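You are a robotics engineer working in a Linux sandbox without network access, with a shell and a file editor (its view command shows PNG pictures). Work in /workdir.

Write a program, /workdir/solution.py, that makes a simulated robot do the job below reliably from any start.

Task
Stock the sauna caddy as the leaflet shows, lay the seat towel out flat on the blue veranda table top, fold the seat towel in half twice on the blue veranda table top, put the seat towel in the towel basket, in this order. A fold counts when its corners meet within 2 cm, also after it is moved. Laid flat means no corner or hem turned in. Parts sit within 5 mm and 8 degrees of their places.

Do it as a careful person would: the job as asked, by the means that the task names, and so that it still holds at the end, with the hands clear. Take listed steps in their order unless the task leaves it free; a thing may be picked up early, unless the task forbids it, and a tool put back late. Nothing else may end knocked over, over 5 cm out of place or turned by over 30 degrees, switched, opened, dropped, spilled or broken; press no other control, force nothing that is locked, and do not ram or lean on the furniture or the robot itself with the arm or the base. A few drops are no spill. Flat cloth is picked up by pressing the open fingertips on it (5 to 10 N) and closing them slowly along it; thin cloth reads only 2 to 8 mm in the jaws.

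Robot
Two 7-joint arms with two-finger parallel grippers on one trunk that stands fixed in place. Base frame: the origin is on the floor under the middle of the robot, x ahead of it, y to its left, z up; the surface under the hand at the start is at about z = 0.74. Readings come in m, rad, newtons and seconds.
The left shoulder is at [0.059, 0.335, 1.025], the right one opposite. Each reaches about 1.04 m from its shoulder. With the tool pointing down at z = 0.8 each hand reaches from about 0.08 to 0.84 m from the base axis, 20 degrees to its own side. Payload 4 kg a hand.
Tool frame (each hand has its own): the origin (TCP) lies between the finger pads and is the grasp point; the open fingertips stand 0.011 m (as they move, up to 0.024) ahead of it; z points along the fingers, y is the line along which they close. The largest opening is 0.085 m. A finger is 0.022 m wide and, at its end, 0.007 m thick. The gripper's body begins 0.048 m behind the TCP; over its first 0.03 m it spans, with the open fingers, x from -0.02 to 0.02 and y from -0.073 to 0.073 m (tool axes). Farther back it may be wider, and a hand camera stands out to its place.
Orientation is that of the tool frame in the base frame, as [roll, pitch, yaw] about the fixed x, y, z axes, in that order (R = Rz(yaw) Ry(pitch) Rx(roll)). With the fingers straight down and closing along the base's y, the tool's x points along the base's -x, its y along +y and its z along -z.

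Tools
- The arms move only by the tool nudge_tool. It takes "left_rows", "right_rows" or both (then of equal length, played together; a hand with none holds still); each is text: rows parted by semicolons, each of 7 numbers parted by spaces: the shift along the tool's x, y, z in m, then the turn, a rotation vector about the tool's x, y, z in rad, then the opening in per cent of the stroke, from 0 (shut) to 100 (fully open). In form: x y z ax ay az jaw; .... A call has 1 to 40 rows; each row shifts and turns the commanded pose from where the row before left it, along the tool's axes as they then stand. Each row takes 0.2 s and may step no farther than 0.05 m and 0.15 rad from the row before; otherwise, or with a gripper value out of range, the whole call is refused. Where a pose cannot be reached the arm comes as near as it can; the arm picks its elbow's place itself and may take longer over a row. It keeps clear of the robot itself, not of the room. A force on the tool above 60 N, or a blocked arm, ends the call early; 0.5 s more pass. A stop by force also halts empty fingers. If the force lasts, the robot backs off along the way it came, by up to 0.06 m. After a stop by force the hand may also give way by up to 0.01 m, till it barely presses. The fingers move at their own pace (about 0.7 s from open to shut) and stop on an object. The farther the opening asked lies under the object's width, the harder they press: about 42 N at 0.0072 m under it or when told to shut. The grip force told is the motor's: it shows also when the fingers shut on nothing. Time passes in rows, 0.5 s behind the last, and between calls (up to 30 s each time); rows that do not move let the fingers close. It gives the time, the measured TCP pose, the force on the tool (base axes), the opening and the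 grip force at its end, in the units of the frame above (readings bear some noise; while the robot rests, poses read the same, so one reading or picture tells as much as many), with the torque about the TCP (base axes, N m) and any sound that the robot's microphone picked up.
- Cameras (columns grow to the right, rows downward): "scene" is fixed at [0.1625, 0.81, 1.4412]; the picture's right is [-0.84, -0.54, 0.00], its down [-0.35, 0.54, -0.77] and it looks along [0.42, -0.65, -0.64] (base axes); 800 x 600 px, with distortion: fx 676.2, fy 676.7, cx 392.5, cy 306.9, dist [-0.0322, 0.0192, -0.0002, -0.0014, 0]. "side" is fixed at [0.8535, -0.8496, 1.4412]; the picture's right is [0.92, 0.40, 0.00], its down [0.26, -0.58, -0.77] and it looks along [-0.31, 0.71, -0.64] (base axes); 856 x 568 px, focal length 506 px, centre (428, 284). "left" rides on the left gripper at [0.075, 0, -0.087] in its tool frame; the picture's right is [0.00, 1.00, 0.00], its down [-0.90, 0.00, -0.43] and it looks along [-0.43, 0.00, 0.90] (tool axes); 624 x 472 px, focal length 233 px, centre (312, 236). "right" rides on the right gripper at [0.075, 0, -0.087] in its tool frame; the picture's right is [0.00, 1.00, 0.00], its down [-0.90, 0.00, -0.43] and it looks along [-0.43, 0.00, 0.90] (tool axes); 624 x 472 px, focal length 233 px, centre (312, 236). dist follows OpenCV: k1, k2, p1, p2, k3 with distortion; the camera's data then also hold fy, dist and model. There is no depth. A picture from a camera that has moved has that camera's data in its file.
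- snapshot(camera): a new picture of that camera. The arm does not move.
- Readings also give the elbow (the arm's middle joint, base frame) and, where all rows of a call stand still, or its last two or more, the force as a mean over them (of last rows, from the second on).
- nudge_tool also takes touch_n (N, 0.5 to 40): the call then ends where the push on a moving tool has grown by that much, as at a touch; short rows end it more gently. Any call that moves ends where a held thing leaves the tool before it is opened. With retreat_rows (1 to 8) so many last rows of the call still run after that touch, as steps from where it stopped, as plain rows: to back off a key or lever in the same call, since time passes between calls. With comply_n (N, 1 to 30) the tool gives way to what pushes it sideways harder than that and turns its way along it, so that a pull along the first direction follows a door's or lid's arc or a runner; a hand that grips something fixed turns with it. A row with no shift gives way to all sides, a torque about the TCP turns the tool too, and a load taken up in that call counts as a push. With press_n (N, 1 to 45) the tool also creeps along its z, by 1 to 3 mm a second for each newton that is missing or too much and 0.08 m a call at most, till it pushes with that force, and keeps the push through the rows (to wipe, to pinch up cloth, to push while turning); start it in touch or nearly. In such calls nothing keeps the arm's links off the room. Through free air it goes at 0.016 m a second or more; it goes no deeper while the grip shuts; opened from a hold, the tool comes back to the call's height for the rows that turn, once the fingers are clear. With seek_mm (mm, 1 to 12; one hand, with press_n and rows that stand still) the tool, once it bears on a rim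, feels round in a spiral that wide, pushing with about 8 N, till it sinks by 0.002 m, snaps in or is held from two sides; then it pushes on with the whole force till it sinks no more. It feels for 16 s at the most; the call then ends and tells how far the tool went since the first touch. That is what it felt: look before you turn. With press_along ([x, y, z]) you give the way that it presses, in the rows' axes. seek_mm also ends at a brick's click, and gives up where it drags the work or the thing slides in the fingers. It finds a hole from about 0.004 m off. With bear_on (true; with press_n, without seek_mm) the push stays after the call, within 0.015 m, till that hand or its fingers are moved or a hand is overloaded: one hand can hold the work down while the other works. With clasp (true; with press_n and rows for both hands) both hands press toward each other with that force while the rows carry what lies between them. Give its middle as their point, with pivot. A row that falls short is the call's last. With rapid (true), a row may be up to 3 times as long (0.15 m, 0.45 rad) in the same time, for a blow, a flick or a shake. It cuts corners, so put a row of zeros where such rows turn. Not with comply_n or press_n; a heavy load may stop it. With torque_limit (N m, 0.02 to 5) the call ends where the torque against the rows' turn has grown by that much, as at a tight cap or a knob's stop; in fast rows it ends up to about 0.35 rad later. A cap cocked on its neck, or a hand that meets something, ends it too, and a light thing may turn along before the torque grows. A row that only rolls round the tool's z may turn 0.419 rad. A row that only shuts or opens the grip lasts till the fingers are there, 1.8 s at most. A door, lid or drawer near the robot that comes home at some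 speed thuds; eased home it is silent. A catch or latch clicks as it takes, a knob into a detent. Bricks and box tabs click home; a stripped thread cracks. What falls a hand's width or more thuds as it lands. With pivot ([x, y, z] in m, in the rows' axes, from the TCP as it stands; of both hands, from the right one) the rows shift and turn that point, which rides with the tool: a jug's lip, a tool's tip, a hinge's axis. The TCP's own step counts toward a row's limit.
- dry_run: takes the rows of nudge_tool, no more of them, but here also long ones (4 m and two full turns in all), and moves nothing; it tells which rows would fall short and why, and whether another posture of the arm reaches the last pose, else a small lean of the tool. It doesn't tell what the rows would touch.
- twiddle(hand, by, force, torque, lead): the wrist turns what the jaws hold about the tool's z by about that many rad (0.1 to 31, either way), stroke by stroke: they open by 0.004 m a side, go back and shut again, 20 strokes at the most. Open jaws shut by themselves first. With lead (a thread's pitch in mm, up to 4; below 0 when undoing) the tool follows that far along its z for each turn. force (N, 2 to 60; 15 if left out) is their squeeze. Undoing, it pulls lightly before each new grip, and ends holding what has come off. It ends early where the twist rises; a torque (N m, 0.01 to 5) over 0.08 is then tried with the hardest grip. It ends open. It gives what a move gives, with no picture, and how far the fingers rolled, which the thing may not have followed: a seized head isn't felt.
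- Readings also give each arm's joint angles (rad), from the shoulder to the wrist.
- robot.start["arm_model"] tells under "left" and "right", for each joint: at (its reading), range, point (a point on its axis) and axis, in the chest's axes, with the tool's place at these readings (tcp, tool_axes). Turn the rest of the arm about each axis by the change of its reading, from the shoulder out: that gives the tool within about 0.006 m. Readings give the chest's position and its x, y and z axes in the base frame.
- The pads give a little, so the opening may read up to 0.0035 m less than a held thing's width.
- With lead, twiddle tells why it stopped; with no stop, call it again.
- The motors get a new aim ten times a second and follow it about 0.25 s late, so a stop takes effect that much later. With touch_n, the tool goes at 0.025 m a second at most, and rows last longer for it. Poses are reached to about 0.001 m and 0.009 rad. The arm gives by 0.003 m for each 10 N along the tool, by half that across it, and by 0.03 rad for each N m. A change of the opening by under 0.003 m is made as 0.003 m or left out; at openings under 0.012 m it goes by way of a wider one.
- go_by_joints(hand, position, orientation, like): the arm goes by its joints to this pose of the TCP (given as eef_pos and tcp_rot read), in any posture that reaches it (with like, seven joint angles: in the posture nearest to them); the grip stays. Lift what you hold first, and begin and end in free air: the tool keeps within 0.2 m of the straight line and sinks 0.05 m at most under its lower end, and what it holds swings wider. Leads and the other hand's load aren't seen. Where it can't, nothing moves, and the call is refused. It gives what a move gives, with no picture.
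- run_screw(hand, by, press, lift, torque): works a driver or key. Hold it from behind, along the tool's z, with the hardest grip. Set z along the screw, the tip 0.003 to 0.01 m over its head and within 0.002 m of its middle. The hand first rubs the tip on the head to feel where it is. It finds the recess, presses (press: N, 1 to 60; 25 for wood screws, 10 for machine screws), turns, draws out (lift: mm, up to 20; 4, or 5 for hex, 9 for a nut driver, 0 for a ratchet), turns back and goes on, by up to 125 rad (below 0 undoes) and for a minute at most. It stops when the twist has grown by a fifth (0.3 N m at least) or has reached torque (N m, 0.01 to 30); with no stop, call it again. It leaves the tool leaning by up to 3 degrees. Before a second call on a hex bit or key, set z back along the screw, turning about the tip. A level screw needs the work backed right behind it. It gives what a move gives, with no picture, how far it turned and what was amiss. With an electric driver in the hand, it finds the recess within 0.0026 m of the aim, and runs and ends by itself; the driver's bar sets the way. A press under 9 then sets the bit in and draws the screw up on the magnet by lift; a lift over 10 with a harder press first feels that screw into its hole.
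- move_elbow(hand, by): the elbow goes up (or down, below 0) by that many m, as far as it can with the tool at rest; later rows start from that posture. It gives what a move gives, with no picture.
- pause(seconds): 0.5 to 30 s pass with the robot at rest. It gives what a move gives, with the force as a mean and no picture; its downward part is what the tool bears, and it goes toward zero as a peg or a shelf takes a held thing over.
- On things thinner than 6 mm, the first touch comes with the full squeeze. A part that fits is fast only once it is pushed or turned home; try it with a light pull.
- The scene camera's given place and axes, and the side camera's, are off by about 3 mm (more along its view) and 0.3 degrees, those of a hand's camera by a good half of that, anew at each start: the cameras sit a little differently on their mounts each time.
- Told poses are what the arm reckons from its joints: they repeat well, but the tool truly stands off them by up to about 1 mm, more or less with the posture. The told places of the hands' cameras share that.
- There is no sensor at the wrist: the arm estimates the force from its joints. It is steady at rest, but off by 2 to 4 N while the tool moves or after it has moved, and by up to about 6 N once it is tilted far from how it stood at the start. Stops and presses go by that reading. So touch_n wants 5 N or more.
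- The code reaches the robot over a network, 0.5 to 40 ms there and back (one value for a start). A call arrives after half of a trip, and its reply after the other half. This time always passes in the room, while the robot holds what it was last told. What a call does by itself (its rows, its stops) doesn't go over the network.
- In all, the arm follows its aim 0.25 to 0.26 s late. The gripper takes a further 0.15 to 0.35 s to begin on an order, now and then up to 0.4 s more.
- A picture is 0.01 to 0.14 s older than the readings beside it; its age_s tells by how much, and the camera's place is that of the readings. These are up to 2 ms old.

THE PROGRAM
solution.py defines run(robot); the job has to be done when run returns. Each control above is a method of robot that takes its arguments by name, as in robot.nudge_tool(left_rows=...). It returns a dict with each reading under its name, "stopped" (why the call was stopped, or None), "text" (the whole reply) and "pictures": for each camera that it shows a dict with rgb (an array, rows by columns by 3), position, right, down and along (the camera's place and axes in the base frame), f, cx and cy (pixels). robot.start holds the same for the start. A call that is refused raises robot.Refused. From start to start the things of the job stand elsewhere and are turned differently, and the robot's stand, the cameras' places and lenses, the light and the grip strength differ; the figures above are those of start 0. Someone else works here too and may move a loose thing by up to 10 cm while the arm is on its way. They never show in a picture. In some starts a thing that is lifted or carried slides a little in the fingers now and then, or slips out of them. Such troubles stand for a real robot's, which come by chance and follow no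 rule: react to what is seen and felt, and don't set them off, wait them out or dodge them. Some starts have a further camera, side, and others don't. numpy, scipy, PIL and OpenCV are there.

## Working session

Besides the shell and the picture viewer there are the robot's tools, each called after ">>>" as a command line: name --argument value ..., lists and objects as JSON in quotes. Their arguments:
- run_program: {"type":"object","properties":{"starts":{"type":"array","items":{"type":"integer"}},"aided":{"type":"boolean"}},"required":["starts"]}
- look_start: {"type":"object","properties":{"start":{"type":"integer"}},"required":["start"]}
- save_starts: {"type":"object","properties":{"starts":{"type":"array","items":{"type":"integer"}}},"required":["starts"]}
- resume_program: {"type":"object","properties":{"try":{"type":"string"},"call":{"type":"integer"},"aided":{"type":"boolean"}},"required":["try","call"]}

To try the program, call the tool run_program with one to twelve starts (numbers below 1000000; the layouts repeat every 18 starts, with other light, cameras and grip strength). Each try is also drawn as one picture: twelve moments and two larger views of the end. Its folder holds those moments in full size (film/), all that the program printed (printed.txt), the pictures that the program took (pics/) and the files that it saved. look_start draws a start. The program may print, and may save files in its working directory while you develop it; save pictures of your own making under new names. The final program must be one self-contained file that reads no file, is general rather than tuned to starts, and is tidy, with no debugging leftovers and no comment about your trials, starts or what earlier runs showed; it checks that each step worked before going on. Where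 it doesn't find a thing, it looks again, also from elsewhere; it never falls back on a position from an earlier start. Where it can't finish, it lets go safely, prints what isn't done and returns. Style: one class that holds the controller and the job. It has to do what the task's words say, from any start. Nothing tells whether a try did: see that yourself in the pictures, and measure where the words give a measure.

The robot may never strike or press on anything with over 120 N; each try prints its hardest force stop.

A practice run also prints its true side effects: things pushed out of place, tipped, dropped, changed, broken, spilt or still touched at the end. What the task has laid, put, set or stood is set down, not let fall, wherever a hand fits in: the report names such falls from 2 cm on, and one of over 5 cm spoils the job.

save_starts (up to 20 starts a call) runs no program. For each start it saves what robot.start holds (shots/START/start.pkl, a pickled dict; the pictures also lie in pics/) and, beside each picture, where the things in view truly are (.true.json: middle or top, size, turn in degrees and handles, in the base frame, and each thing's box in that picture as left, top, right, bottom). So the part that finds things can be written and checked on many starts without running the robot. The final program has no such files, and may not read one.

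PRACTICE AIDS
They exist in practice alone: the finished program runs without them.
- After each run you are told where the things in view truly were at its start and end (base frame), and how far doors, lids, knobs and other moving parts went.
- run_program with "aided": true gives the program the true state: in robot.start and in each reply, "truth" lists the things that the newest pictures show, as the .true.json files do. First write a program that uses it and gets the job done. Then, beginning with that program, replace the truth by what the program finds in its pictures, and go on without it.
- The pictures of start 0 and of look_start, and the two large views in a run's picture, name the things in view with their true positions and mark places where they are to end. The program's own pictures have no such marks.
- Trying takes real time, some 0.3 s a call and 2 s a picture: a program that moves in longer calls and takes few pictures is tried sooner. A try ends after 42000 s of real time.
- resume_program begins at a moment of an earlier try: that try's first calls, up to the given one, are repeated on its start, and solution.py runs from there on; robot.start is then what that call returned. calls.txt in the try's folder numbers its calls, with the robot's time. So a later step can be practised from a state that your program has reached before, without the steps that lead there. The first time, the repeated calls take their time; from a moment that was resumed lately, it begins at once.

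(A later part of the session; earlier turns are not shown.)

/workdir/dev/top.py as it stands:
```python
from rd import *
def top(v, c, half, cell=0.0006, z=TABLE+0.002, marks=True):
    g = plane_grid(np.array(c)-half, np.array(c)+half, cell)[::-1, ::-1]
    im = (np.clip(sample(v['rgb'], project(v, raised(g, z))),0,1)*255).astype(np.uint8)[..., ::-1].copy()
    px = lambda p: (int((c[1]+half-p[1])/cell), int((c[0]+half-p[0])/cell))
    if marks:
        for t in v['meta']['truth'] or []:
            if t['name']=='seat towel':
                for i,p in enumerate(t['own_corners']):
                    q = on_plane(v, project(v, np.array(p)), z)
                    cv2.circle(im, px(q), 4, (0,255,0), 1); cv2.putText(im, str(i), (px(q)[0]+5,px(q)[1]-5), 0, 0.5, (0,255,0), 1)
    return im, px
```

```bash
cd /workdir/dev; sed -n 640,930p core.py
```

```text
        image = free * sample(red, pixels) + (1 - free) * 0.6
        patch = plane_grid((-0.184, -0.184), (0.186, 0.186), cell)
        best = (-1.0, None)
        for yaw in np.arange(0, 2 * np.pi, np.pi / 36):
            local = patch @ spin(yaw)
            outside = (np.abs(local) - np.array(CADDY_SIZE) / 2).max(-1)
            wood = outside < 0
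            for part in PARTS:
                wood &= np.linalg.norm(local - part.hole, axis=-1) > radius(part) + HOLE_PLAY
            counted = (outside < 0.012).astype(np.float32)
            stencil = counted * (wood - wood.sum() / counted.sum()).astype(np.float32)
            total, squares = (cv2.filter2D(values, -1, counted) for values in (image, image ** 2))
            spread = np.sqrt(np.maximum(squares - total ** 2 / counted.sum(), 0) + 0.002 * counted.sum())
            match = cv2.filter2D(image, -1, stencil) / (spread * np.linalg.norm(stencil))
            peak = np.unravel_index(np.argmax(match), match.shape)
            if match[peak] > best[0]:
                best = match[peak], np.r_[grid[peak], yaw]
        return best[1], best[0]

    def caddy_hits(self, view, frame, reach):
        """Where the caddy's edges show near their expected pixels: indices, pixels and normals."""
        points, tangents = caddy_edges()
        pixels, normals = image_normals(view, raised(placed(frame, points), CADDY_TOP), raised(tangents @ spin(frame[2]).T, 0))
        offsets = np.arange(-reach - 1, reach + 1.01, 0.5)
        lines = pixels[:, None] + offsets[:, None] * normals[:, None]
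        profile = sample(cv2.GaussianBlur(view["rgb"][..., 0], (0, 0), 0.6), lines)
        fall = profile[:, :-2] - profile[:, 2:]
        peak = 1 + np.argmax(fall[:, 1:-1], axis=1)
        before, at, after = (fall[np.arange(len(fall)), peak + k] for k in (-1, 0, 1))
        offset = offsets[peak + 1] + 0.25 * np.clip((after - before) / np.maximum(2 * at - before - after, 1e-6), -1, 1)
        clear = sample(view["free"], lines).min(1) > 0.5
        found = np.flatnonzero(clear & (at > 0.02) & (at >= before) & (at >= after))
        return found, (pixels + offset[:, None] * normals)[found], normals[found], clear.sum()

    def fit_caddy(self, views, frame, reaches=(5, 2.5, 1.5), calibrate=False):
        """Fit the caddy's frame to its edges, and the camera's mount too if asked. Returns frame and support."""
        hand, points = views[0]["hand"], caddy_edges()[0]
        values = np.r_[frame, 0.0, self.mount[hand]]
        free = 10 if calibrate else 4
        doubt = np.r_[0.02, 0.02, 0.2, 0.3, 0.002, 0.002, 0.004, [0.004] * 3]
        expected = np.r_[frame, np.zeros(7)]

        def misses(trial, hits, softness):
            trial = np.r_[trial, values[free:]]
            rims = raised(placed(trial, points), CADDY_TOP)
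            gaps = np.concatenate([((project(remounted(view, trial[4:]), rims[found]) - pixels) * normals).sum(1) + trial[3]
                                   for view, (found, pixels, normals, _) in zip(views, hits)])
            return np.r_[gaps / (1 + (gaps / softness) ** 2) ** 0.35, 0.6 * ((trial - expected) / doubt)[:free]]

        for reach in reaches:
            hits = [self.caddy_hits(remounted(view, values[4:]), values, reach) for view in views]
            fit = least_squares(misses, values[:free], args=(hits, reach / 4), x_scale=doubt[:free], max_nfev=15)
            values[:free] = fit.x
        support = np.sum(np.abs(misses(fit.x, hits, np.inf)[:-free]) < 0.7) / max(sum(hit[3] for hit in hits), 60)
        if calibrate and support > 0.5 and np.all(np.abs(values[4:]) < 4 * doubt[4:]):
            self.mount[hand] = values[4:]
        return values[:3], support

    def find_caddy(self, view):
        """The caddy's frame in a picture, tried both ways round, and its support."""
        frame = self.spot_caddy(view)[0]
        flipped = np.r_[placed(frame, (0, 0.009)), frame[2] + np.pi]
        guesses = [frame, flipped] + ([] if self.caddy is None else [self.caddy])
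        return max((self.fit_caddy([view], guess) for guess in guesses), key=lambda fit: fit[1])

    def calibrate(self, views):
        """See the caddy from three more sides, to learn its place and how the left camera truly sits."""
        views = list(views)
        base = self.wrist_yaw("left", self.caddy, bearing(self.caddy[:2] - SHOULDER["left"][:2]) + 0.25)[0]
        for turn, z in ((0.0, 0.97), (1.5, 0.92), (3.0, 0.95)):
            self.go("left", Pose(*self.caddy[:2], z, base + turn), rest=2)
            views.append(self.look("left"))
        frame, support = self.fit_caddy(views, self.caddy, (8, 4, 2, 1.5), calibrate=True)
        self.note("calibrated", frame, support, self.mount["left"] * 1000)
        if self.mount["left"].any():
            self.caddy = frame

    # ---- picking and placing ----

    def obstacles(self, spared):
        """All but one part, as upright posts: rows of x, y, radius, top."""
        posts = [(*place, radius(part), TABLE + height(part)) for part, place in self.loose.items() if part != spared]
        posts += [(*placed(self.caddy, part.hole), radius(part), CADDY_FLOOR + height(part))
                  for part in self.stocked if part != spared]
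        if self.leaflet is not None:
            face = plane_grid((0.0, -0.21), (0.181, 0.211), 0.015).reshape(-1, 2)
            posts += list(np.c_[placed(self.leaflet, face), np.full(len(face), 0.01), TABLE + 0.015 + 1.45 * face[:, 0]])
        if self.basket is not None:
            posts += [(*place, 0.005, TABLE + BASKET[2]) for place in spaced(placed(self.basket, SQUARE * BASKET[:2]), 0.01)]
            posts += [(*place, 0.003, CADDY_TOP) for place in spaced(placed(self.caddy, SQUARE * CADDY_SIZE), 0.01)]
        return np.array(posts).reshape(-1, 4)

    def clearance(self, pose, cloud, posts):
        """The least distance between a hand's points at a pose and the posts."""
        points = pose[:3] + cloud @ tool_axes(pose).T
        beside = np.linalg.norm(points[:, None, :2] - posts[:, :2], axis=-1) - posts[:, 2]
        return np.maximum(beside, points[:, None, 2] - posts[:, 3]).min(initial=1.0)

    def plan_grip(self, part, foot, pitches, play):
        """The pose in which the left hand best holds a part that stands at a place."""
        gap = 2 * radius(part) + 2 * play
        cloud = np.vstack([box_points(hand_boxes(gap)[:6], 0.012), box_points(hand_boxes(gap)[6:], 0.025)])
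        posts = self.obstacles(part)
        posts = posts[np.linalg.norm(posts[:, :2] - foot[:2], axis=1) < 0.2]
        best = (-np.inf, None)
        for pitch in pitches:
            level = foot[2] + part.tips + 0.011 * abs(np.sin(pitch)) + tip_reach(2 * radius(part)) * np.cos(pitch)
            for angle in np.arange(0, 2 * np.pi, np.pi / 24):
                yaw, slack = self.wrist_yaw("left", foot, angle)
                pose = Pose(*foot[:2], level, yaw, pitch, 0.0, gap)
                spare = self.spare_reach("left", pose._replace(z=level + TALLEST + 0.02 - TABLE))
                if slack > 0 and spare > 0:
                    merit = (min(self.clearance(pose, cloud, posts), 0.018) - 0.012 * abs(pitch)
                             - 0.0008 * abs(yaw - self.goal["left"].yaw) - 0.0004 * abs(yaw - 1.5))
                    if merit > best[0]:
                        best = merit, pose
        return best[1]

    def survey(self, turn):
        """Pictures of the table's left half; each turn takes them from other places."""
        views = []
        dx, dy = 0.05 * min(turn, 1) * heading(2.4 * turn)
        self.home("left")
        for x, y, pitch in ((0.38, 0.42, 0.2), (0.35, 0.26, 0.1), (0.38, 0.06, 0.2), (0.57, 0.1, 0.0), (0.58, 0.42, 0.0)):
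            place = np.array([x + dx, y + dy])
            self.go("left", Pose(*place, 1.07, max(bearing(place - SHOULDER["left"][:2]) + 0.25, 0.0), pitch), rest=1)
            views.append(self.look("left"))
        return views

    def find_parts(self, views):
        """Note where the parts stand that are not yet in the caddy."""
        grid = plane_grid((0.18, -0.25), (0.9, 0.76), 0.002)
        taken = (np.abs(within(self.caddy, grid)) < np.add(CADDY_SIZE, 0.03) / 2).all(-1)
        if self.leaflet is not None:
            local = within(self.leaflet, grid)
            taken |= (local[..., 0] > -0.01) & (np.abs(local[..., 1]) < LEAFLET[1] / 2)
        guesses = []
        for part in PARTS:
            if part not in self.stocked:
                rings = ring_match(views, part, grid, 0.002) * ~taken
                best = peaks(rings, 60, 5)
                feet = raised(grid[best], TABLE)
                for foot in feet[np.argsort(-rings[best] * (0.15 + colour_match(views, part, feet)))[:5]]:
                    foot, support = locate_part(views, part, foot, 0.005)
                    guesses.append((support ** 2 * colour_match(views, part, foot[None])[0], support, part, foot[:2]))
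        self.loose = {}
        for merit, support, part, place in sorted(guesses, key=lambda guess: -guess[0]):
            apart = all(np.linalg.norm(place - other) > 0.03 for other in self.loose.values())
            if part not in self.loose and apart and support > 0.3 and merit > 0.035:
                self.loose[part] = place
                self.note("found", part.name, place, round(support, 2), round(merit, 3))

    def take_stock(self, turn):
        """Find the caddy, the leaflet and the loose parts. Returns whether the caddy was found."""
        views = self.survey(turn)
        leaflet, contrast = find_leaflet(views)
        if contrast > 0.3:
            self.leaflet = leaflet
        caddy, support = max((self.find_caddy(view) for view in (views[0], views[-1])), key=lambda fit: fit[1])
        self.note("leaflet", leaflet, round(contrast, 2), "caddy", caddy, round(support, 2))
        if support < 0.45:
            return False
        self.caddy = caddy
        if not self.mount["left"].any():
            self.calibrate([views[0], views[-1]])
            views = [remounted(view, self.mount["left"]) for view in views]
        self.find_parts(views)
        return True

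    def holds(self, part):
        return abs(self.width("left") - 2 * radius(part) + 0.001) < 0.0035

    def pick(self, part):
        """Grip a standing part. Returns the hand's pose, or None if the part is not where it was."""
        foot = raised(self.loose[part], TABLE)
        grip = self.plan_grip(part, foot, (0.0, 0.2, -0.2, 0.35, -0.35), 0.008)
        if grip is None:
            return None
        hover = grip._replace(z=TALLEST + 0.045 + 0.04 * abs(grip.pitch))
        now = self.goal["left"]
        self.go("left", now._replace(z=max(now.z, hover.z)), hover, rest=1)
        seen, support = locate_part([self.look("left")], part, foot, 0.012)
        self.note("hover", part.name, np.round(grip, 3), np.round((seen - foot) * 1000, 1), round(support, 2))
        if support < 0.3:
            return None
        grip = grip._replace(x=seen[0], y=seen[1])
        self.go("left", grip._replace(z=hover.z - 0.015))
        if self.go("left", grip, touch_n=8):
            self.set_gap("left", 2 * radius(part) - 0.006)
            self.note("shut", self.width("left"), self.state["left_finger_force"])
            if self.holds(part):
                return self.goal["left"]
            self.set_gap("left", grip.gap)
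        self.go("left", self.goal["left"]._replace(z=hover.z))
        return None

    def check_caddy(self):
        """Look whether the caddy still stands where it stood, and follow it if it has moved a little."""
        frame, support = self.fit_caddy([self.look("left")], self.caddy, (4, 2, 1.5))
        self.note("caddy", np.round((frame - self.caddy) * 1000, 1), round(support, 2))
        if support > 0.4:
            self.caddy = frame
        return support > 0.25 and np.linalg.norm(frame[:2] - self.caddy[:2]) < 0.0015

    def seat(self, part, pose):
        """Lower the held part into its hole, feeling round it if the part meets the rim."""
        hole = placed(self.caddy, part.hole)
        for offset in ((0, 0), (0.002, 0), (-0.002, 0), (0, 0.002), (0, -0.002), (0.004, 0), (-0.004, 0)):
            x, y = placed(np.r_[hole, pose.yaw], offset)
            aim = pose._replace(x=x, y=y)
            self.go("left", self.goal["left"]._replace(z=pose.z + 0.024), aim._replace(z=pose.z + 0.024), rest=1)
            self.go("left", aim._replace(z=pose.z - 0.004), touch_n=6)
            self.note("down", offset, np.round((self.tool("left")[0] - aim[:3]) * 1000, 1))
            if self.tool("left")[0][2] < pose.z + 0.011:
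                return True
        return False

    def let_go(self, part):
        self.set_gap("left", 2 * radius(part) + 0.008)
        self.rise("left", TALLEST + 0.045 + 0.04 * abs(self.goal["left"].pitch))

    def stock(self, part):
        """Move a part from the table to its hole. Returns whether it sits there."""
        grip = self.pick(part)
        if grip is None:
            return False
        hole = raised(placed(self.caddy, part.hole), CADDY_FLOOR)
        pose = self.plan_grip(part, hole, (grip.pitch,), 0.004)
        lifted = grip._replace(z=grip.z + TALLEST + 0.012 - TABLE)
        if pose is not None and self.go("left", lifted) and self.holds(part):
            pose = pose._replace(gap=grip.gap)
            if self.go("left", pose._replace(z=lifted.z), rest=1) and self.holds(part) and self.check_caddy():
                x, y = placed(self.caddy, part.hole)
                self.go("left", pose._replace(x=x, y=y, z=pose.z + 0.035), rest=1)
                if self.holds(part) and self.check_caddy() and self.seat(part, pose):
                    self.let_go(part)
                    hole[:2] = placed(self.caddy, part.hole)
                    seen, support = locate_part([self.look("left")], part, hole, 0.006)
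                    self.note("after", np.round((seen - hole) * 1000, 1), round(support, 2))
                    return support > 0.25
        if self.holds(part):
            self.go("left", self.goal["left"]._replace(z=lifted.z), lifted, grip._replace(z=grip.z + 0.02))
            self.go("left", grip._replace(z=grip.z - 0.004), touch_n=6)
        self.let_go(part)
        return False

    def stock_caddy(self):
        """Put the parts in their holes in the leaflet's order, looking anew after each setback."""
        for turn in range(10):
            if self.take_stock(turn):
                for part in PARTS[len(self.stocked):]:
                    if part not in self.loose or not self.stock(part):
                        self.note("SETBACK", part.name)
                        break
                    del self.loose[part]
                    self.stocked.append(part)
                else:
                    return True
        return False

    # ---- seeing the towel ----

    def room(self, points):
        """How far table points lie from the front edge, the basket, the caddy and the leaflet."""
        def from_box(frame, size):
            return np.linalg.norm(np.maximum(np.abs(within(frame, points)) - np.array(size[:2]) / 2, 0), axis=-1)

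        stand = np.r_[placed(self.leaflet, (0.2, 0.0)), self.leaflet[2]]
        return np.stack([points[..., 0] - self.front, from_box(self.basket, BASKET), from_box(self.caddy, CADDY_SIZE),
                         from_box(stand, (0.4, LEAFLET[1]))], -1)

    def look_down(self, hand, place, z):
        """A picture of the table round a place."""
        yaw = SIDE[hand] * max(0.0, SIDE[hand] * bearing(place - SHOULDER[hand][:2]) + 0.25)
        self.go(hand, self.leaning(hand, place, z - TABLE, yaw, STROKE), rest=2)
        return self.look(hand)

    def find_site(self):
        """Find the basket and the table's edge, and choose where the towel is to lie. Returns whether that worked."""
        for turn in range(4):
            shift = 0.05 * min(turn, 1) * heading(2.4 * turn)
            views = [self.look_down("right", shift + place, 1.12) for place in ((0.36, -0.2), (0.55, -0.3))]
            front, (basket, contrast) = table_front(views[0]), find_basket(views)
            self.note("front", front, "basket", basket, round(contrast, 2))
            if front is not None and contrast > 0.4:
                self.front, self.basket = front, basket
                sites = plane_grid((0.35, -0.25), (0.65, 0.25), 0.005).reshape(-1, 2)
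                spare = self.room(sites[:, None] + spaced(SQUARE * TOWEL[::-1], 0.02)).min(1) - (0.035, 0.06, 0.075, 0.045)
                merit = np.minimum(spare, 0.03).min(1) - 0.08 * np.linalg.norm(sites - (0.48, 0.0), axis=1)
                self.site = sites[np.argmax(merit)]
                self.note("site", self.site, spare[np.argmax(merit)])
```

```bash
cd /workdir/dev; sed -n 930,1240p core.py; cat tw3.py devjob.py fake.py
```

```text
                self.note("site", self.site, spare[np.argmax(merit)])
                self.park("right")
                return True
        return False

    def map_towel(self, view):
        grid = plane_grid((self.front, self.basket[1] - 0.1), (self.front + TABLE_DEPTH - 0.05, self.caddy[1] + 0.1), CELL)
        return map_cloth(view, grid, np.all(self.room(grid) > (0.005, 0.008, 0.008, 0.008), axis=-1))

    def see_towel(self, place, z=1.13):
        """Look at the towel, from higher up or farther aside until all of it shows."""
        cloth = None
        for turn in range(4):
            cloth = self.map_towel(self.look_down("left", place + (0.01, 0.0), min(z + 0.04 * turn, 1.2)))
            if cloth is None:
                place = self.site + 0.12 * heading(2.4 * turn)
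            elif cloth.cut:
                place = (cloth.outline.min(0) + cloth.outline.max(0)) / 2
            else:
                break
        return cloth

    # ---- handling the towel ----

    def leaning(self, hand, place, lift, yaw, gap, level=False):
        """The most upright reachable pose with the fingertips over a place; with level, both equally high."""
        azimuth = bearing(np.subtract(place, SHOULDER[hand][:2]))
        yaw = azimuth + SIDE[hand] * np.clip(SIDE[hand] * (yaw - azimuth), 0.13, 5.4)
        away = heading(azimuth - yaw)
        ways = [unit(away * (1, 0))] * level + [away]
        for way, lean in ((way, lean) for way in ways for lean in np.arange(0, 0.6 if way[1] == 0 else 1.2, 0.02)):
            ahead, aside = np.sin(lean) * way
            pose = Pose(0, 0, 0, yaw, np.arctan2(ahead, np.cos(lean)), np.arcsin(aside), gap)
            axes = tool_axes(pose)
            tips = raised(place, TABLE + lift + np.abs(axes[2, :2]) @ (0.011, gap / 2 + 0.005))
            pose = Pose(*(tips - tip_reach(gap) * axes[:, 2]), *pose[3:])
            if self.spare_reach(hand, pose) > 0.012:
                break
        return pose

    def fits(self, hand, pose):
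        """Whether a hand reaches a pose and has room there."""
        posts = self.obstacles(None)
        posts = posts[np.linalg.norm(posts[:, :2] - pose[:2], axis=1) < 0.2]
        return (self.spare_reach(hand, pose) > 0.01 and pose.x > self.front + 0.01
                and self.clearance(pose, box_points(hand_boxes(pose.gap), 0.02), posts) > 0.004)

    def apart(self, poses):
        """The least distance between the two hands."""
        left, right = (pose[:3] + box_points(hand_boxes(pose.gap), 0.02) @ tool_axes(pose).T for pose in poses.values())
        return np.linalg.norm(left[:, None] - right, axis=-1).min()

    def park(self, *hands):
        """Take empty hands up and out of the way."""
        self.move({hand: [self.goal[hand]._replace(z=max(self.goal[hand].z, 0.89)), self.park_pose(hand)._replace(gap=STROKE)]
                   for hand in hands})

    def hands_at(self, hold, gap, level=False):
        return {hand: self.leaning(hand, hold[:2] + SIDE[hand] * hold.span / 2 * heading(hold.angle), hold.lift,
                                   hold.angle + self.twist[hand], gap, level) for hand in SIDE}

    def carry(self, *holds, gap=0.0, pace=0.04, **options):
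        """Lead both hands together through some holds. Returns whether they arrived."""
        steps = []
        for hold in holds:
            change = np.subtract(hold, self.hold)
            count = int(np.ceil(max((np.linalg.norm(change[:3]) + abs(change[4]) / 2) / pace, abs(change[3]) / 0.1, 1)))
            steps += [self.hands_at(Hold(*(self.hold + change * (k + 1) / count)), gap) for k in range(count)]
            self.hold = hold
        return self.move({hand: [step[hand] for step in steps] for hand in SIDE}, **options)

    def measure_hold(self):
        """Take the hold from where the shut fingertips are."""
        left, right = (place + tip_reach(0) * axes[:, 2] for place, axes in map(self.tool, SIDE))
        angle = np.pi / 2 + wrap(bearing(left - right) - np.pi / 2)
        self.hold = Hold(*((left + right) / 2 - TABLE * UP), angle, np.linalg.norm(left - right))

    def grips(self, *hands):
        return all(self.width(hand) > 0.0007 for hand in hands)

    def pinch(self, poses):
        """Press the open fingertips on the cloth and close them slowly. Returns whether all hands have cloth."""
        for hand, pose in poses.items():
            self.go(hand, pose._replace(z=pose.z - 0.006), touch_n=6)
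            self.note("touch", hand, np.round(pose, 3), round(self.tool(hand)[0][2] - pose.z, 4))
        low = {hand: pose._replace(z=self.tool(hand)[0][2] - self.DEPTH) for hand, pose in poses.items()}
        self.move({hand: [pose._replace(z=pose.z + 0.0003 * (k % 2), gap=pose.gap * (1 - k / 7)) for k in range(8)]
                   for hand, pose in low.items()}, rest=3)
        self.note("shut", [(self.width(hand), self.state[hand + "_ft_force"]) for hand in poses])
        self.peek(*poses)
        return self.grips(*poses)

    def drop(self, *hands):
        """Open the fingers where they are and leave."""
        self.move({hand: [self.goal[hand]._replace(z=self.goal[hand].z + 0.003, gap=0.035)] for hand in hands}, rest=3)
        self.park(*hands)

    def pinch_tip(self, hand, tip, inward):
        """Pinch the cloth just inside a tip of its outline, and deeper in if that fails."""
        for depth, turn in ((0.025, 0.0), (0.035, np.pi / 2), (0.06, 0.0)):
            place = tip + depth * inward
            yaws = [self.wrist_yaw(hand, place, bearing(inward) + turn + k * np.pi / 2) for k in (1, -1)]
            yaw = min(yaws, key=lambda choice: abs(choice[0] - SIDE[hand] * 1.2) + 10 * (choice[1] < 0.35))[0]
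            pose = self.leaning(hand, place, 0.0, yaw, 0.04, level=True)
            if self.fits(hand, pose):
                self.go(hand, pose._replace(z=max(0.89, self.goal[hand].z - 0.1)), pose._replace(z=pose.z + 0.05))
                if self.pinch({hand: pose}):
                    return True
                self.set_gap(hand, 0.04, rest=2)
                self.rise(hand, 0.89)
        return False

    def pinch_pair(self, left, right, gap, turn=0.0):
        """Pinch two places, closing across the line between them, ready to turn that line by an angle."""
        angle = np.pi / 2 + wrap(bearing(left - right) - np.pi / 2)
        hold = Hold(*(left + right) / 2, 0.0, angle, np.linalg.norm(left - right))
        for hand, place in (("left", left), ("right", right)):
            wound = SIDE[hand] * (np.array([angle, angle + turn]) - bearing(place - SHOULDER[hand][:2]))
            halves = np.array((0, 2, 1, -1) if hold.span > 0.25 else (1, -1, 0, 2)) + (hand == "right")  # cameras in or out
            slack = [min(wound.min() + k * np.pi - 0.15, 5.35 - wound.max() - k * np.pi, 0.03) for k in halves]
            self.twist[hand] = SIDE[hand] * np.pi * halves[np.argmax(slack)]
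        poses = self.hands_at(hold, gap, level=True)
        if not all(self.fits(hand, pose) for hand, pose in poses.items()) or self.apart(poses) < 0.02:
            self.note("no room", np.round(hold, 3))
            return False
        self.park(*SIDE)
        self.hold = Hold(0.45, 0.0, 0.25, np.pi / 2, 0.5)
        ready = self.move({hand: [pose] for hand, pose in self.hands_at(self.hold, gap).items()})
        ready = ready and self.carry(hold._replace(lift=0.14), gap=gap)
        ready = ready and self.move({hand: [pose._replace(z=pose.z + 0.025)] for hand, pose in poses.items()}, rest=1)
        self.hold = hold
        if ready and self.pinch(poses):
            return True
        self.drop(*SIDE)
        return False

    def lay(self, end, way, length, angle, floor=0.0):
        """Lift the held cloth until it hangs free and draw it down along a way, so that the hands come to an end."""
        top = length + (0.07 if floor else 0.03)
        start = end - (length + 0.025) * way
        span = self.hold.span
        over = (2 * np.array(self.hold[:2]) + start) / 3
        hung = self.carry(self.hold._replace(lift=max(self.hold.lift, 0.04)), Hold(*over, top, self.hold.angle, span),
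                          Hold(*start, top, angle, span), rest=5) and self.grips(*SIDE)
        self.note("hung", hung, [self.width(hand) for hand in SIDE])
        self.scene()
        return hung and self.carry(Hold(*start, floor + length + 0.018, angle, span),
                                   Hold(*(end - 0.02 * way), floor + 0.022, angle, span),
                                   Hold(*end, floor + 0.004, angle, span), pace=0.025)

    def release(self, way):
        """Let the laid cloth go."""
        self.peek(*SIDE)
        self.carry(self.hold._replace(x=self.hold.x + 0.018 * way[0], y=self.hold.y + 0.018 * way[1]), gap=0.036, rest=3)
        self.carry(self.hold._replace(lift=0.05), gap=0.036)
        self.park(*SIDE)

    def abandon(self):
        """Set down whatever the hands still hold, in the clear."""
        holding = [hand for hand in SIDE if self.goal[hand].gap < 0.01]
        for lift in (0.2, 0.03):
            self.move({hand: [self.leaning(hand, self.site + (0.0, 0.14 * SIDE[hand]), lift, self.goal[hand].yaw, 0.0)]
                       for hand in holding})
        self.drop(*holding)

    def draw_out(self, hand):
        """Hang the towel from one hand, draw it along the table, and pinch its tail with the other hand."""
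        yaw, way = self.goal[hand].yaw, np.array([0.0, SIDE[hand]])
        here, line = np.array(self.goal[hand][:2]), self.site + (0.02, 0.0)
        self.go(hand, self.leaning(hand, (2 * here + line) / 3, 0.2, yaw, 0.0), self.leaning(hand, line - 0.1 * way, 0.55, yaw, 0.0), rest=4)
        self.go(hand, self.leaning(hand, line + 0.2 * way, 0.19, yaw, 0.0), self.leaning(hand, line + 0.23 * way, 0.16, yaw, 0.0),
                pace=0.035)
        cloth = self.map_towel(self.look_down(OTHER[hand], line - 0.14 * way + (0.03, 0.0), 1.02)) if self.grips(hand) else None
        self.tell("kite")
        if cloth is None:
            return False
        tail = find_tip(cloth, -way)
        corners = [corner for corner in find_corners(cloth) if (corner[0] - tail[0]) @ way < 0.1]
        self.note("corners", np.round(corners, 3).tolist())
        return self.pinch_tip(OTHER[hand], *min(corners or [tail], key=lambda corner: corner[0] @ way))

    def stretch(self):
        """Lift the towel by both hands and part them until it is taut."""
        self.move({hand: [self.goal[hand]._replace(z=max(self.goal[hand].z, 0.85))] for hand in SIDE})
        self.measure_hold()
        self.twist = {hand: self.goal[hand].yaw - self.hold.angle for hand in SIDE}
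        self.carry(Hold(*self.site, 0.3, np.pi / 2, min(self.hold.span, 0.33)))
        self.carry(self.hold._replace(span=0.53), touch_n=5)
        self.measure_hold()
        self.note("span", self.hold.span)
        self.carry(self.hold._replace(span=self.hold.span - 0.012))

    def open_heap(self, cloth, turn):
        """Pass the towel from hand to hand by its lowest corner, then lay it down stretched between two of them."""
        middle = cloth.outline.mean(0)
        tips = sorted((find_tip(cloth, heading(angle)) for angle in np.arange(0, 2 * np.pi, np.pi / 8)),
                      key=lambda found: -np.linalg.norm(found[0] - middle))
        tips = [(tip, inward) for tip, inward in find_corners(cloth)[turn % 2:] + tips[2 * (turn % 4):]
                if np.all(self.room(tip + 0.025 * inward) > (0.02, 0.055, 0.07, 0.05))]
        tip, inward = tips[0] if tips else (middle, unit(self.site - middle))
        hand = "left" if tip[1] > middle[1] else "right"
        self.park(*SIDE)
        if not self.pinch_tip(hand, tip, inward):
            return self.park(hand)
        for passes in range(4):
            if not self.draw_out(hand):
                self.park(OTHER[hand])
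                return self.abandon()
            self.stretch()
            if not self.grips(*SIDE):
                return self.abandon()
            if self.hold.span > 0.45 - 0.03 * passes:
                break
            self.carry(self.hold._replace(lift=0.06, span=0.28))
            self.drop(hand)
            hand = OTHER[hand]
        else:
            return self.abandon()
        end = Hold(self.site[0] + 0.13, self.site[1], 0.008, np.pi / 2, self.hold.span)
        narrower = [end._replace(span=span) for span in np.linspace(end.span, 0.3, 12)]
        end = next((end for end in narrower if all(self.fits(*item) for item in self.hands_at(end, 0.04).items())), narrower[-1])
        self.carry(self.hold._replace(x=end.x - 0.3, lift=0.33), self.hold._replace(x=end.x - 0.12, lift=0.13), end, pace=0.03)
        self.release(heading(0.0))

    def lay_by_hem(self, hem):
        """Take a hem by its ends and lay the towel out behind it. Returns whether the hem was caught."""
        line = hem.line
        inward = leftward(line[-1] - line[0])
        ends = [end + 0.014 * unit(inner - end) + self.INSET * inward for end, inner in (line[:2], line[:-3:-1])]
        right, left = sorted(ends, key=lambda end: end[1] + 0.4 * end[0] * (line[0, 1] + line[-1, 1]) / 2)
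        if hem.drop == TOWEL[1]:
            angle, way = np.pi / 2, heading(np.pi if inward[0] > 0 and hem.merit > 0.8 else 0.0)
        else:
            angle = 0.0 if left[0] > right[0] else np.pi
            way = heading(angle + np.pi / 2)
        if not self.pinch_pair(left, right, self.GAP, wrap(angle - bearing(left - right))):
            return False
        self.last_held = self.site + (hem.drop / 2 - 0.02) * way
        if self.lay(self.last_held, way, hem.drop - 0.02, angle):
            self.release(way)
        else:
            self.abandon()
        return True

    def lies_as(self, cloth, size, play):
        """The corners, long side first, if the cloth lies as a rectangle of a size; otherwise None."""
        corners, stray = fit_sheet(cloth)
        sides = np.linalg.norm(np.roll(corners, -1, 0) - corners, axis=1)
        first = int(sides[0] + sides[2] < sides[1] + sides[3])
        misfit = np.roll(sides, -first) - np.tile(size, 2)
        self.note("sheet", np.round(misfit * 1000), "stray", round(stray * 1000, 1), "area", round(cloth.area / np.prod(size), 3))
        return np.roll(corners, -first, 0) if stray < play and np.abs(misfit).max() < 1.5 * play and not cloth.cut else None

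    def spread_towel(self):
        """Work the towel until it lies flat. Returns its corners, or None."""
        for turn in range(self.ROUNDS):
            cloth = self.see_towel(self.site)
            self.tell("round")
            if cloth is None:
                continue
            corners = self.lies_as(cloth, TOWEL, 0.01)
            if corners is not None:
                return corners
            hems = find_hems(cloth)
            hems.sort(key=lambda hem: 0.15 * (np.linalg.norm(hem.line[[0, -1]].mean(0) - self.last_held) < 0.09) - hem.merit)
            self.note("hems", [(np.round(hem.line[[0, -1]], 3).tolist(), round(hem.merit, 2)) for hem in hems[:3]])
            if not (hems and self.lay_by_hem(hems[0])):
                self.open_heap(cloth, turn)
        return None

    def fold(self, corners, size, way):
        """Fold a sheet in half across its long side: lift it by the line of the crease and draw it down along a way."""
        ends = (corners[0] + corners[1]) / 2, (corners[2] + corners[3]) / 2
        near, far = sorted(ends, key=lambda end: end[0])
        inset = 0.014 * unit(far - near)
        angle = np.pi if way[1] else np.pi / 2
        left, right = near + inset, far - inset
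        if not self.pinch_pair(left, right, self.FOLD_GAP, wrap(angle - bearing(left - right))):
            return False
        length = size[0] / 2 - 0.012
        if not self.lay(self.site + length / 2 * way, way, length, angle):
            self.abandon()
            return False
        self.release(way)
        return True

    def stow(self, corners):
        """Take the folded towel by its open long side and lay it in the basket."""
        first = int(np.argmax([corners[0, 1] + corners[1, 1], corners[2, 1] + corners[3, 1]])) * 2
        near, far = sorted(corners[first:first + 2], key=lambda corner: corner[0])
        along = unit(far - near)
        inward = -leftward(along)
        left, right = near + 0.016 * along + self.INSET * inward, far - 0.016 * along + self.INSET * inward
        angle, way = np.pi + self.basket[2], heading(self.basket[2] + np.pi / 2)
        if not self.pinch_pair(left, right, self.GAP, wrap(angle - bearing(left - right))):
            return False
        if not self.lay(self.basket[:2] + 0.045 * way, way, TOWEL[1] / 2 - 0.02, angle, floor=0.005):
            self.abandon()
            return False
        self.release(way)
        return True


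def run(robot):
    pass
from devjob import *
import os, re
class T(Dev):
    DEPTH=0.002; INSET=0.012; GAP=0.04; ROUNDS=5
    def truth(s):
        return (s.things('seat towel') or [None])[0]
    def tell(s, tag):
        t = s.truth()
        if t: s.note('T', tag, 'open', t['lies_open'], 'top', t['top_z'], t['own_corners'])
    def peek(s, *hands):
        for h in hands: s.look(h)
    def scene(s):
        s.robot.snapshot(camera='scene')
def number():
    m = re.search(r'start(\d+)', os.getcwd()); return int(m.group(1)) if m else 0
class V(T):
    def release(s, way):
        s.peek(*SIDE)
        fwd = lambda d: s.hold._replace(x=s.hold.x + d * way[0], y=s.hold.y + d * way[1])
        if s.REL == 0: s.carry(fwd(0.018), gap=0.036, rest=3)
        elif s.REL == 1:
            low = s.hands_at(s.hold._replace(lift=s.hold.lift - 0.0045), 0.0)
            s.move({h: [p._replace(z=p.z + 0.0003 * (k % 2) - 0.0003 * k, gap=0.04 * k / 7) for k in range(8)] for h, p in low.items()}, rest=3)
            s.note('unpinch', [s.state[h + '_ft_force'] for h in SIDE])
        else: s.carry(s.hold._replace(lift=s.hold.lift + 0.002), gap=0.05, rest=4)
        s.peek(*SIDE)
        s.carry(s.hold._replace(lift=0.05), gap=s.goal['left'].gap)
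        s.park(*SIDE)
def sheet(j, size, tag):
    c = j.see_towel(j.site, 1.05); j.tell(tag)
    q = j.lies_as(c, size, 0.008)
    return q if q is not None else j.lies_as(c, size, 0.03)
def run(robot):
    j = V(robot); k = number()
    j.GAP, j.INSET = [(0.04, 0.012), (0.04, 0.02), (0.03, 0.012), (0.05, 0.005)][k % 4]; j.REL = k % 3; j.FOLD_GAP = (0.04, 0.028)[k % 2]
    try:
        j.note('VAR', j.GAP, j.INSET, j.REL)
        j.home('right')
        ok = j.stock_caddy(); j.note('STOCKED', ok)
        j.park('left')
        if ok and j.find_site():
            c = j.spread_towel()
            if c is None: c = sheet(j, TOWEL, 'last')
            if c is not None and j.fold(c, TOWEL, np.array([-1.0, 0])):
                half = (TOWEL[1], TOWEL[0] / 2)
                c = sheet(j, half, 'half')
                if c is not None and j.fold(c, half, np.array([0, -1.0])):
                    c = sheet(j, np.array(TOWEL) / 2, 'quarter')
                    if c is not None:
                        j.stow(c); j.look_down('right', j.basket[:2], 1.0); j.tell('stowed')
    except Exception:
        j.note(traceback.format_exc())
    finally:
        j.save()
import sys, pickle, time, json, traceback
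sys.path.insert(0, '/workdir/dev')
from core import *
import core
np.set_printoptions(suppress=True, linewidth=200, precision=4)
NAMES = {'first can': 'berry cordial can', 'second can': 'berry cordial can', 'green bottle': 'green scent bottle', 'brown bottle': 'brown scent bottle',
         'grey bottle': 'grey scent bottle', 'balm pot': 'foot balm pot', 'soap': 'round yellow soap', 'brush': 'round bath brush'}

def watchdog(limit):
    """Ends a practice try that takes too long."""
    import threading, os, signal, faulthandler
    def late(*a): raise TimeoutError('watchdog')
    try:
        signal.signal(signal.SIGALRM, late); signal.alarm(int(limit))
    except ValueError:
        pass
    t = threading.Timer(limit + 120, lambda: os._exit(3)); t.daemon = True; t.start()

class Spy:
    """Logs every call of the robot."""
    def __init__(s, robot):
        s._r = robot; s.start = robot.start; s.Refused = robot.Refused; s.n = 0; s.truth = robot.start.get('truth'); s.t = robot.start.get('t', 0)
        s.f = open('log.txt', 'w', buffering=1); s.t0 = time.time()
    def __getattr__(s, name):
        fn = getattr(s._r, name)
        def call(**kw):
            r = fn(**kw); s.n += 1
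            if r.get('truth') and (name == 'snapshot' or not s.truth): s.truth = r['truth']
            s.t = r.get('t', s.t)
            if r.get('stopped') and 'as much as was asked' not in r['stopped']: print(f'  [{s.n}] STOP', r['stopped'][:200], file=s.f)
            for l in r['text'].split('\n'):
                if name != 'dry_run' and any(k in l for k in ('out of reach', 'sound', 'heard', 'thud', 'click')): print(f'  [{s.n}] !!', l[:200], file=s.f)
            return r
        return call

class Dev(SaunaJob):
    LIMIT = 2700
    def __init__(s, robot):
        s.views = []; watchdog(s.LIMIT)
        super().__init__(Spy(robot))
    def note(s, *a):
        print(f'[{s.robot.n} v{len(s.views) - 1} t{s.robot.t:.0f} r{time.time() - s.robot.t0:.0f}]', *a, file=s.robot.f)
    def look(s, hand):
        v = super().look(hand)
        s.views.append(dict(hand=hand, tool=v['tool'], gap=s.width(hand), truth=s.robot.truth, mount=s.mount[hand].copy(), n=s.robot.n, goal=dict(s.goal),
                            tools={h: s.tool(h) for h in SIDE}, by=sys._getframe(1).f_code.co_name))
        v['index'] = len(s.views) - 1
        return v
    def save(s):
        pickle.dump(s.views, open('views.pkl', 'wb'))
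    def things(s, name):
        return [t for t in s.robot.truth if t['name'] == name] if s.robot.truth else []
"""A stand-in robot that follows the rows exactly and shows a recorded picture: finds plain bugs before a real try."""
from rd import *
import types
class Fake:
    class Refused(Exception): pass
    def __init__(s):
        s.start = pickle.load(open('/workdir/shots/0/start.pkl', 'rb')); s.st = {k: v for k, v in s.start.items() if k not in ('pictures',)}
        s.st.update(stopped=None, text='')
    def nudge_tool(s, **kw):
        n = set()
        for h in SIDE:
            if h + '_rows' in kw:
                p = np.array(s.st[h + '_eef_pos'], float); R = Rotation.from_euler('xyz', s.st[h + '_tcp_rot'])
                rows = np.array([r.split() for r in kw[h + '_rows'].split(';')], float); n.add(len(rows)); assert len(rows) <= 40
                for r in rows:
                    assert np.linalg.norm(r[:3]) <= 0.05 and np.linalg.norm(r[3:6]) <= 0.15, r
                    p = p + R.apply(r[:3]); R = R * Rotation.from_rotvec(r[3:6])
                s.st.update({h + '_eef_pos': list(p), h + '_tcp_rot': list(R.as_euler('xyz')), h + '_gripper_width': max(0.002, r[6] * 0.00085)})
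        assert len(n) == 1
        return dict(s.st)
    def go_by_joints(s, hand, position, orientation, like):
        s.st.update({hand + '_eef_pos': position, hand + '_tcp_rot': orientation}); return dict(s.st)
    def pause(s, **kw): return dict(s.st)
    def snapshot(s, camera):
        return dict(s.st, pictures={camera: s.start['pictures'][camera]})
```

```bash
cd /workdir/dev; cat rd.py t14.py lg.py rounds.py crop.py; ls; ls ../runs | tail -30
```

```text
"""reading runs"""
import sys, glob, pickle, os
sys.path.insert(0, '/workdir/dev')
from core import *
import geo
from mont import mont
np.set_printoptions(suppress=True, linewidth=200, precision=4)
class _R: pass
def job(cls=SaunaJob):
    r = _R(); r.start = pickle.load(open('/workdir/shots/0/start.pkl', 'rb')); return cls(r)
class Run:
    def __init__(s, d, cls=SaunaJob):
        s.d = d if os.path.isdir(d) else glob.glob('/workdir/runs/' + d)[0]
        s.meta = pickle.load(open(s.d + '/views.pkl', 'rb'))
        s.files = [f for f in sorted(glob.glob(s.d + '/pics/*.png'), key=lambda f: int(os.path.basename(f).split('_')[0])) if not os.path.basename(f).startswith('000') and ('left' in f[-10:] or 'right' in f[-10:])]
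        s.files = s.files[len(s.files) - len(s.meta):]
        s.j = job(cls)
    def view(s, i):
        m = s.meta[i]; s.j.mount[m['hand']] = m['mount']
        v = s.j.make_view(m['hand'], geo.load(s.files[i]), m['tool'], m['gap']); v['meta'] = m
        return v
    def bgr(s, i):
        im = cv2.imread(s.files[i]); cv2.putText(im, f'v{i}', (4, 460), 0, 0.8, (0, 255, 255), 2); return im
if __name__ == '__main__':
    r = Run(sys.argv[1]); cols = int(sys.argv[2]); w = int(sys.argv[3]); idx = []
    for a in sys.argv[4:]:
        idx += list(range(int(a.split(':')[0]), min(len(r.meta), int(a.split(':')[1])))) if ':' in a else [int(a)]
    mont([r.bgr(i) for i in idx], '/workdir/v/a.png', cols, w, int(w * 472 / 624))
from top import *
import re
SaunaJob.note=lambda s,*a:None
def setup(r):
    j=r.j; T={t['name']:t for m in r.meta for t in m['truth'] or [] if 'yaw' in t}
    j.caddy=np.r_[T['sauna caddy']['centre'][:2],np.radians(T['sauna caddy']['yaw'])]
    log=open(r.d+'/log.txt').read(); f=lambda t:np.array(t.split(),float)
    j.leaflet=f(re.findall(r'leaflet \[(.*?)\]',log)[-1]); j.basket=f(re.findall(r'basket \[(.*?)\]',log)[-1])
    i=[i for i,m in enumerate(r.meta) if m['by']=='look_down'][0]; j.front=table_front(r.view(i)); return log
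def draw(j,v,label,size):
    c=j.map_towel(v)
    if c is None: return np.zeros((9,9,3),np.uint8)
    im,px=top(v,(c.outline.min(0)+c.outline.max(0))/2,0.29,0.58/size)
    H=sorted(find_hems(c),key=lambda h:-h.merit)
    if H: cv2.polylines(im,[np.array([px(p) for p in H[0].line])],False,(0,255,255),2); label+=' %.2f'%H[0].merit
    for p,b in find_corners(c): cv2.line(im,px(p),px(p-0.03*b),(255,0,255),2)
    cv2.putText(im,label,(3,14),0,0.45,(0,255,255),1)
    return im
if __name__=='__main__':
    ims=[]
    for s in (9,11):
        r=Run(f'011_start{s}'); setup(r); print(r.j.front)
    for s,ks in ((0,(0,1,2)),(1,(0,1,2,3,4,5,6)),(2,(1,2,3,4,8)),(3,(0,1,2,5)),(4,(1,3,5)),(7,(1,2,3,4)),(8,(1,2,5)),(10,(0,1,2))):
        r=Run(f'011_start{s}'); log=setup(r); I=re.findall(r'v(\d+) .* T (\w+)',log)
        for k in ks: ims.append(draw(r.j,r.view(int(I[k][0])),f'{s} v{I[k][0]}',240))
    mont(ims[:32],'/workdir/v/a.png',8,240,240)
import sys,glob,re
for d in sys.argv[1:]:
    L=open(glob.glob('/workdir/runs/'+d)[0]+'/log.txt').read().split('\n'); out=[]; on=False
    for l in L:
        if 'VAR' in l: out.append(l.split('] ',1)[1])
        if 'STOCKED' in l: on=True
        if not on: continue
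        m=re.match(r'\[(\d+) v(\d+) t(\d+) r(\d+)\] (.*)',l)
        t=m.group(5) if m else l
        if t.startswith('T '): out.append('|v%s c%s %s %s'%(m.group(2),m.group(1),t.split()[1],t.split()[3]))
        elif t.startswith('shut'): out.append('shut'+'/'.join('%.1f'%(1000*float(x)) for x in re.findall(r'\((-?[\d.]+),',t)))
        elif t.startswith(('span','hung')): out.append(t[:10])
        elif t.startswith('no room'): out.append('NOROOM')
        elif t.startswith('front') and 'None' in t: out.append('nofront')
        elif 'STOP' in t or '!!' in t or 'Error' in t: out.append(t.strip()[:70])
    print(d,' '.join(out),'r='+re.findall(r' r(\d+)\]',' '.join(L))[-1])
"""top views of the logged towel states: rounds.py cols size run:tags ..."""
from top import *
import re
cols,size=int(sys.argv[1]),int(sys.argv[2]); ims=[]
for a in sys.argv[3:]:
    d,tags=a.split(':'); r=Run(d); log=open(r.d+'/log.txt').read(); row=[]
    for i,tag in re.findall(r'v(\d+) .* T (\w+)',log):
        if tag in tags.split(',') and int(i)<len(r.meta):
            v=r.view(int(i)); t=[t for t in v['meta']['truth'] if t['name']=='seat towel']
            if not t: continue
            half=0.3 if tag in('round','last','kite') else 0.2
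            im,px=top(v,np.array(t[0]['centre'][:2]),half,2*half/size)
            cv2.putText(im,f"{d.split('start')[1]} v{i} {t[0]['lies_open']}",(3,15),0,0.5,(0,255,255),1); row.append(im)
    if 'round' in tags: row=(row[1:]+[np.zeros((9,9,3),np.uint8)]*cols)[:cols]
    ims+=row
mont(ims,'/workdir/v/a.png',cols,size,size)
"""crop.py cols width run:i,j,k ... : the region round the fingertips"""
from rd import *
ims=[]
for a in sys.argv[3:]:
    d,idx=a.split(':'); r=Run(d)
    for i in idx.split(','):
        im=cv2.imread(r.files[int(i)])[170:370,182:442].copy(); cv2.putText(im,d.split('start')[1]+' v'+i,(2,12),0,0.45,(0,255,255),1); ims.append(im)
w=int(sys.argv[2]); mont(ims,'/workdir/v/b.png',int(sys.argv[1]),w,int(w*200/260))
__pycache__
air.py
core.py
crop.py
devjob.py
fake.py
geo.py
lg.py
lib0.py
mont.py
rd.py
rounds.py
t1.py
t10.py
t11.py
t12.py
t13.py
t14.py
t2.py
t3.py
t4.py
t5.py
t6.py
t7.py
t8.py
t9.py
top.py
tw1.py
tw2.py
tw3.py
006_start3
006_start6
006_start9
007_start3
008_start6
009_start0
009_start1
009_start10
009_start11
009_start2
009_start3
009_start4
009_start5
009_start6
009_start7
009_start8
009_start9
010_start0
011_start0
011_start1
011_start10
011_start11
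011_start2
011_start3
011_start4
011_start5
011_start6
011_start7
011_start8
011_start9
```

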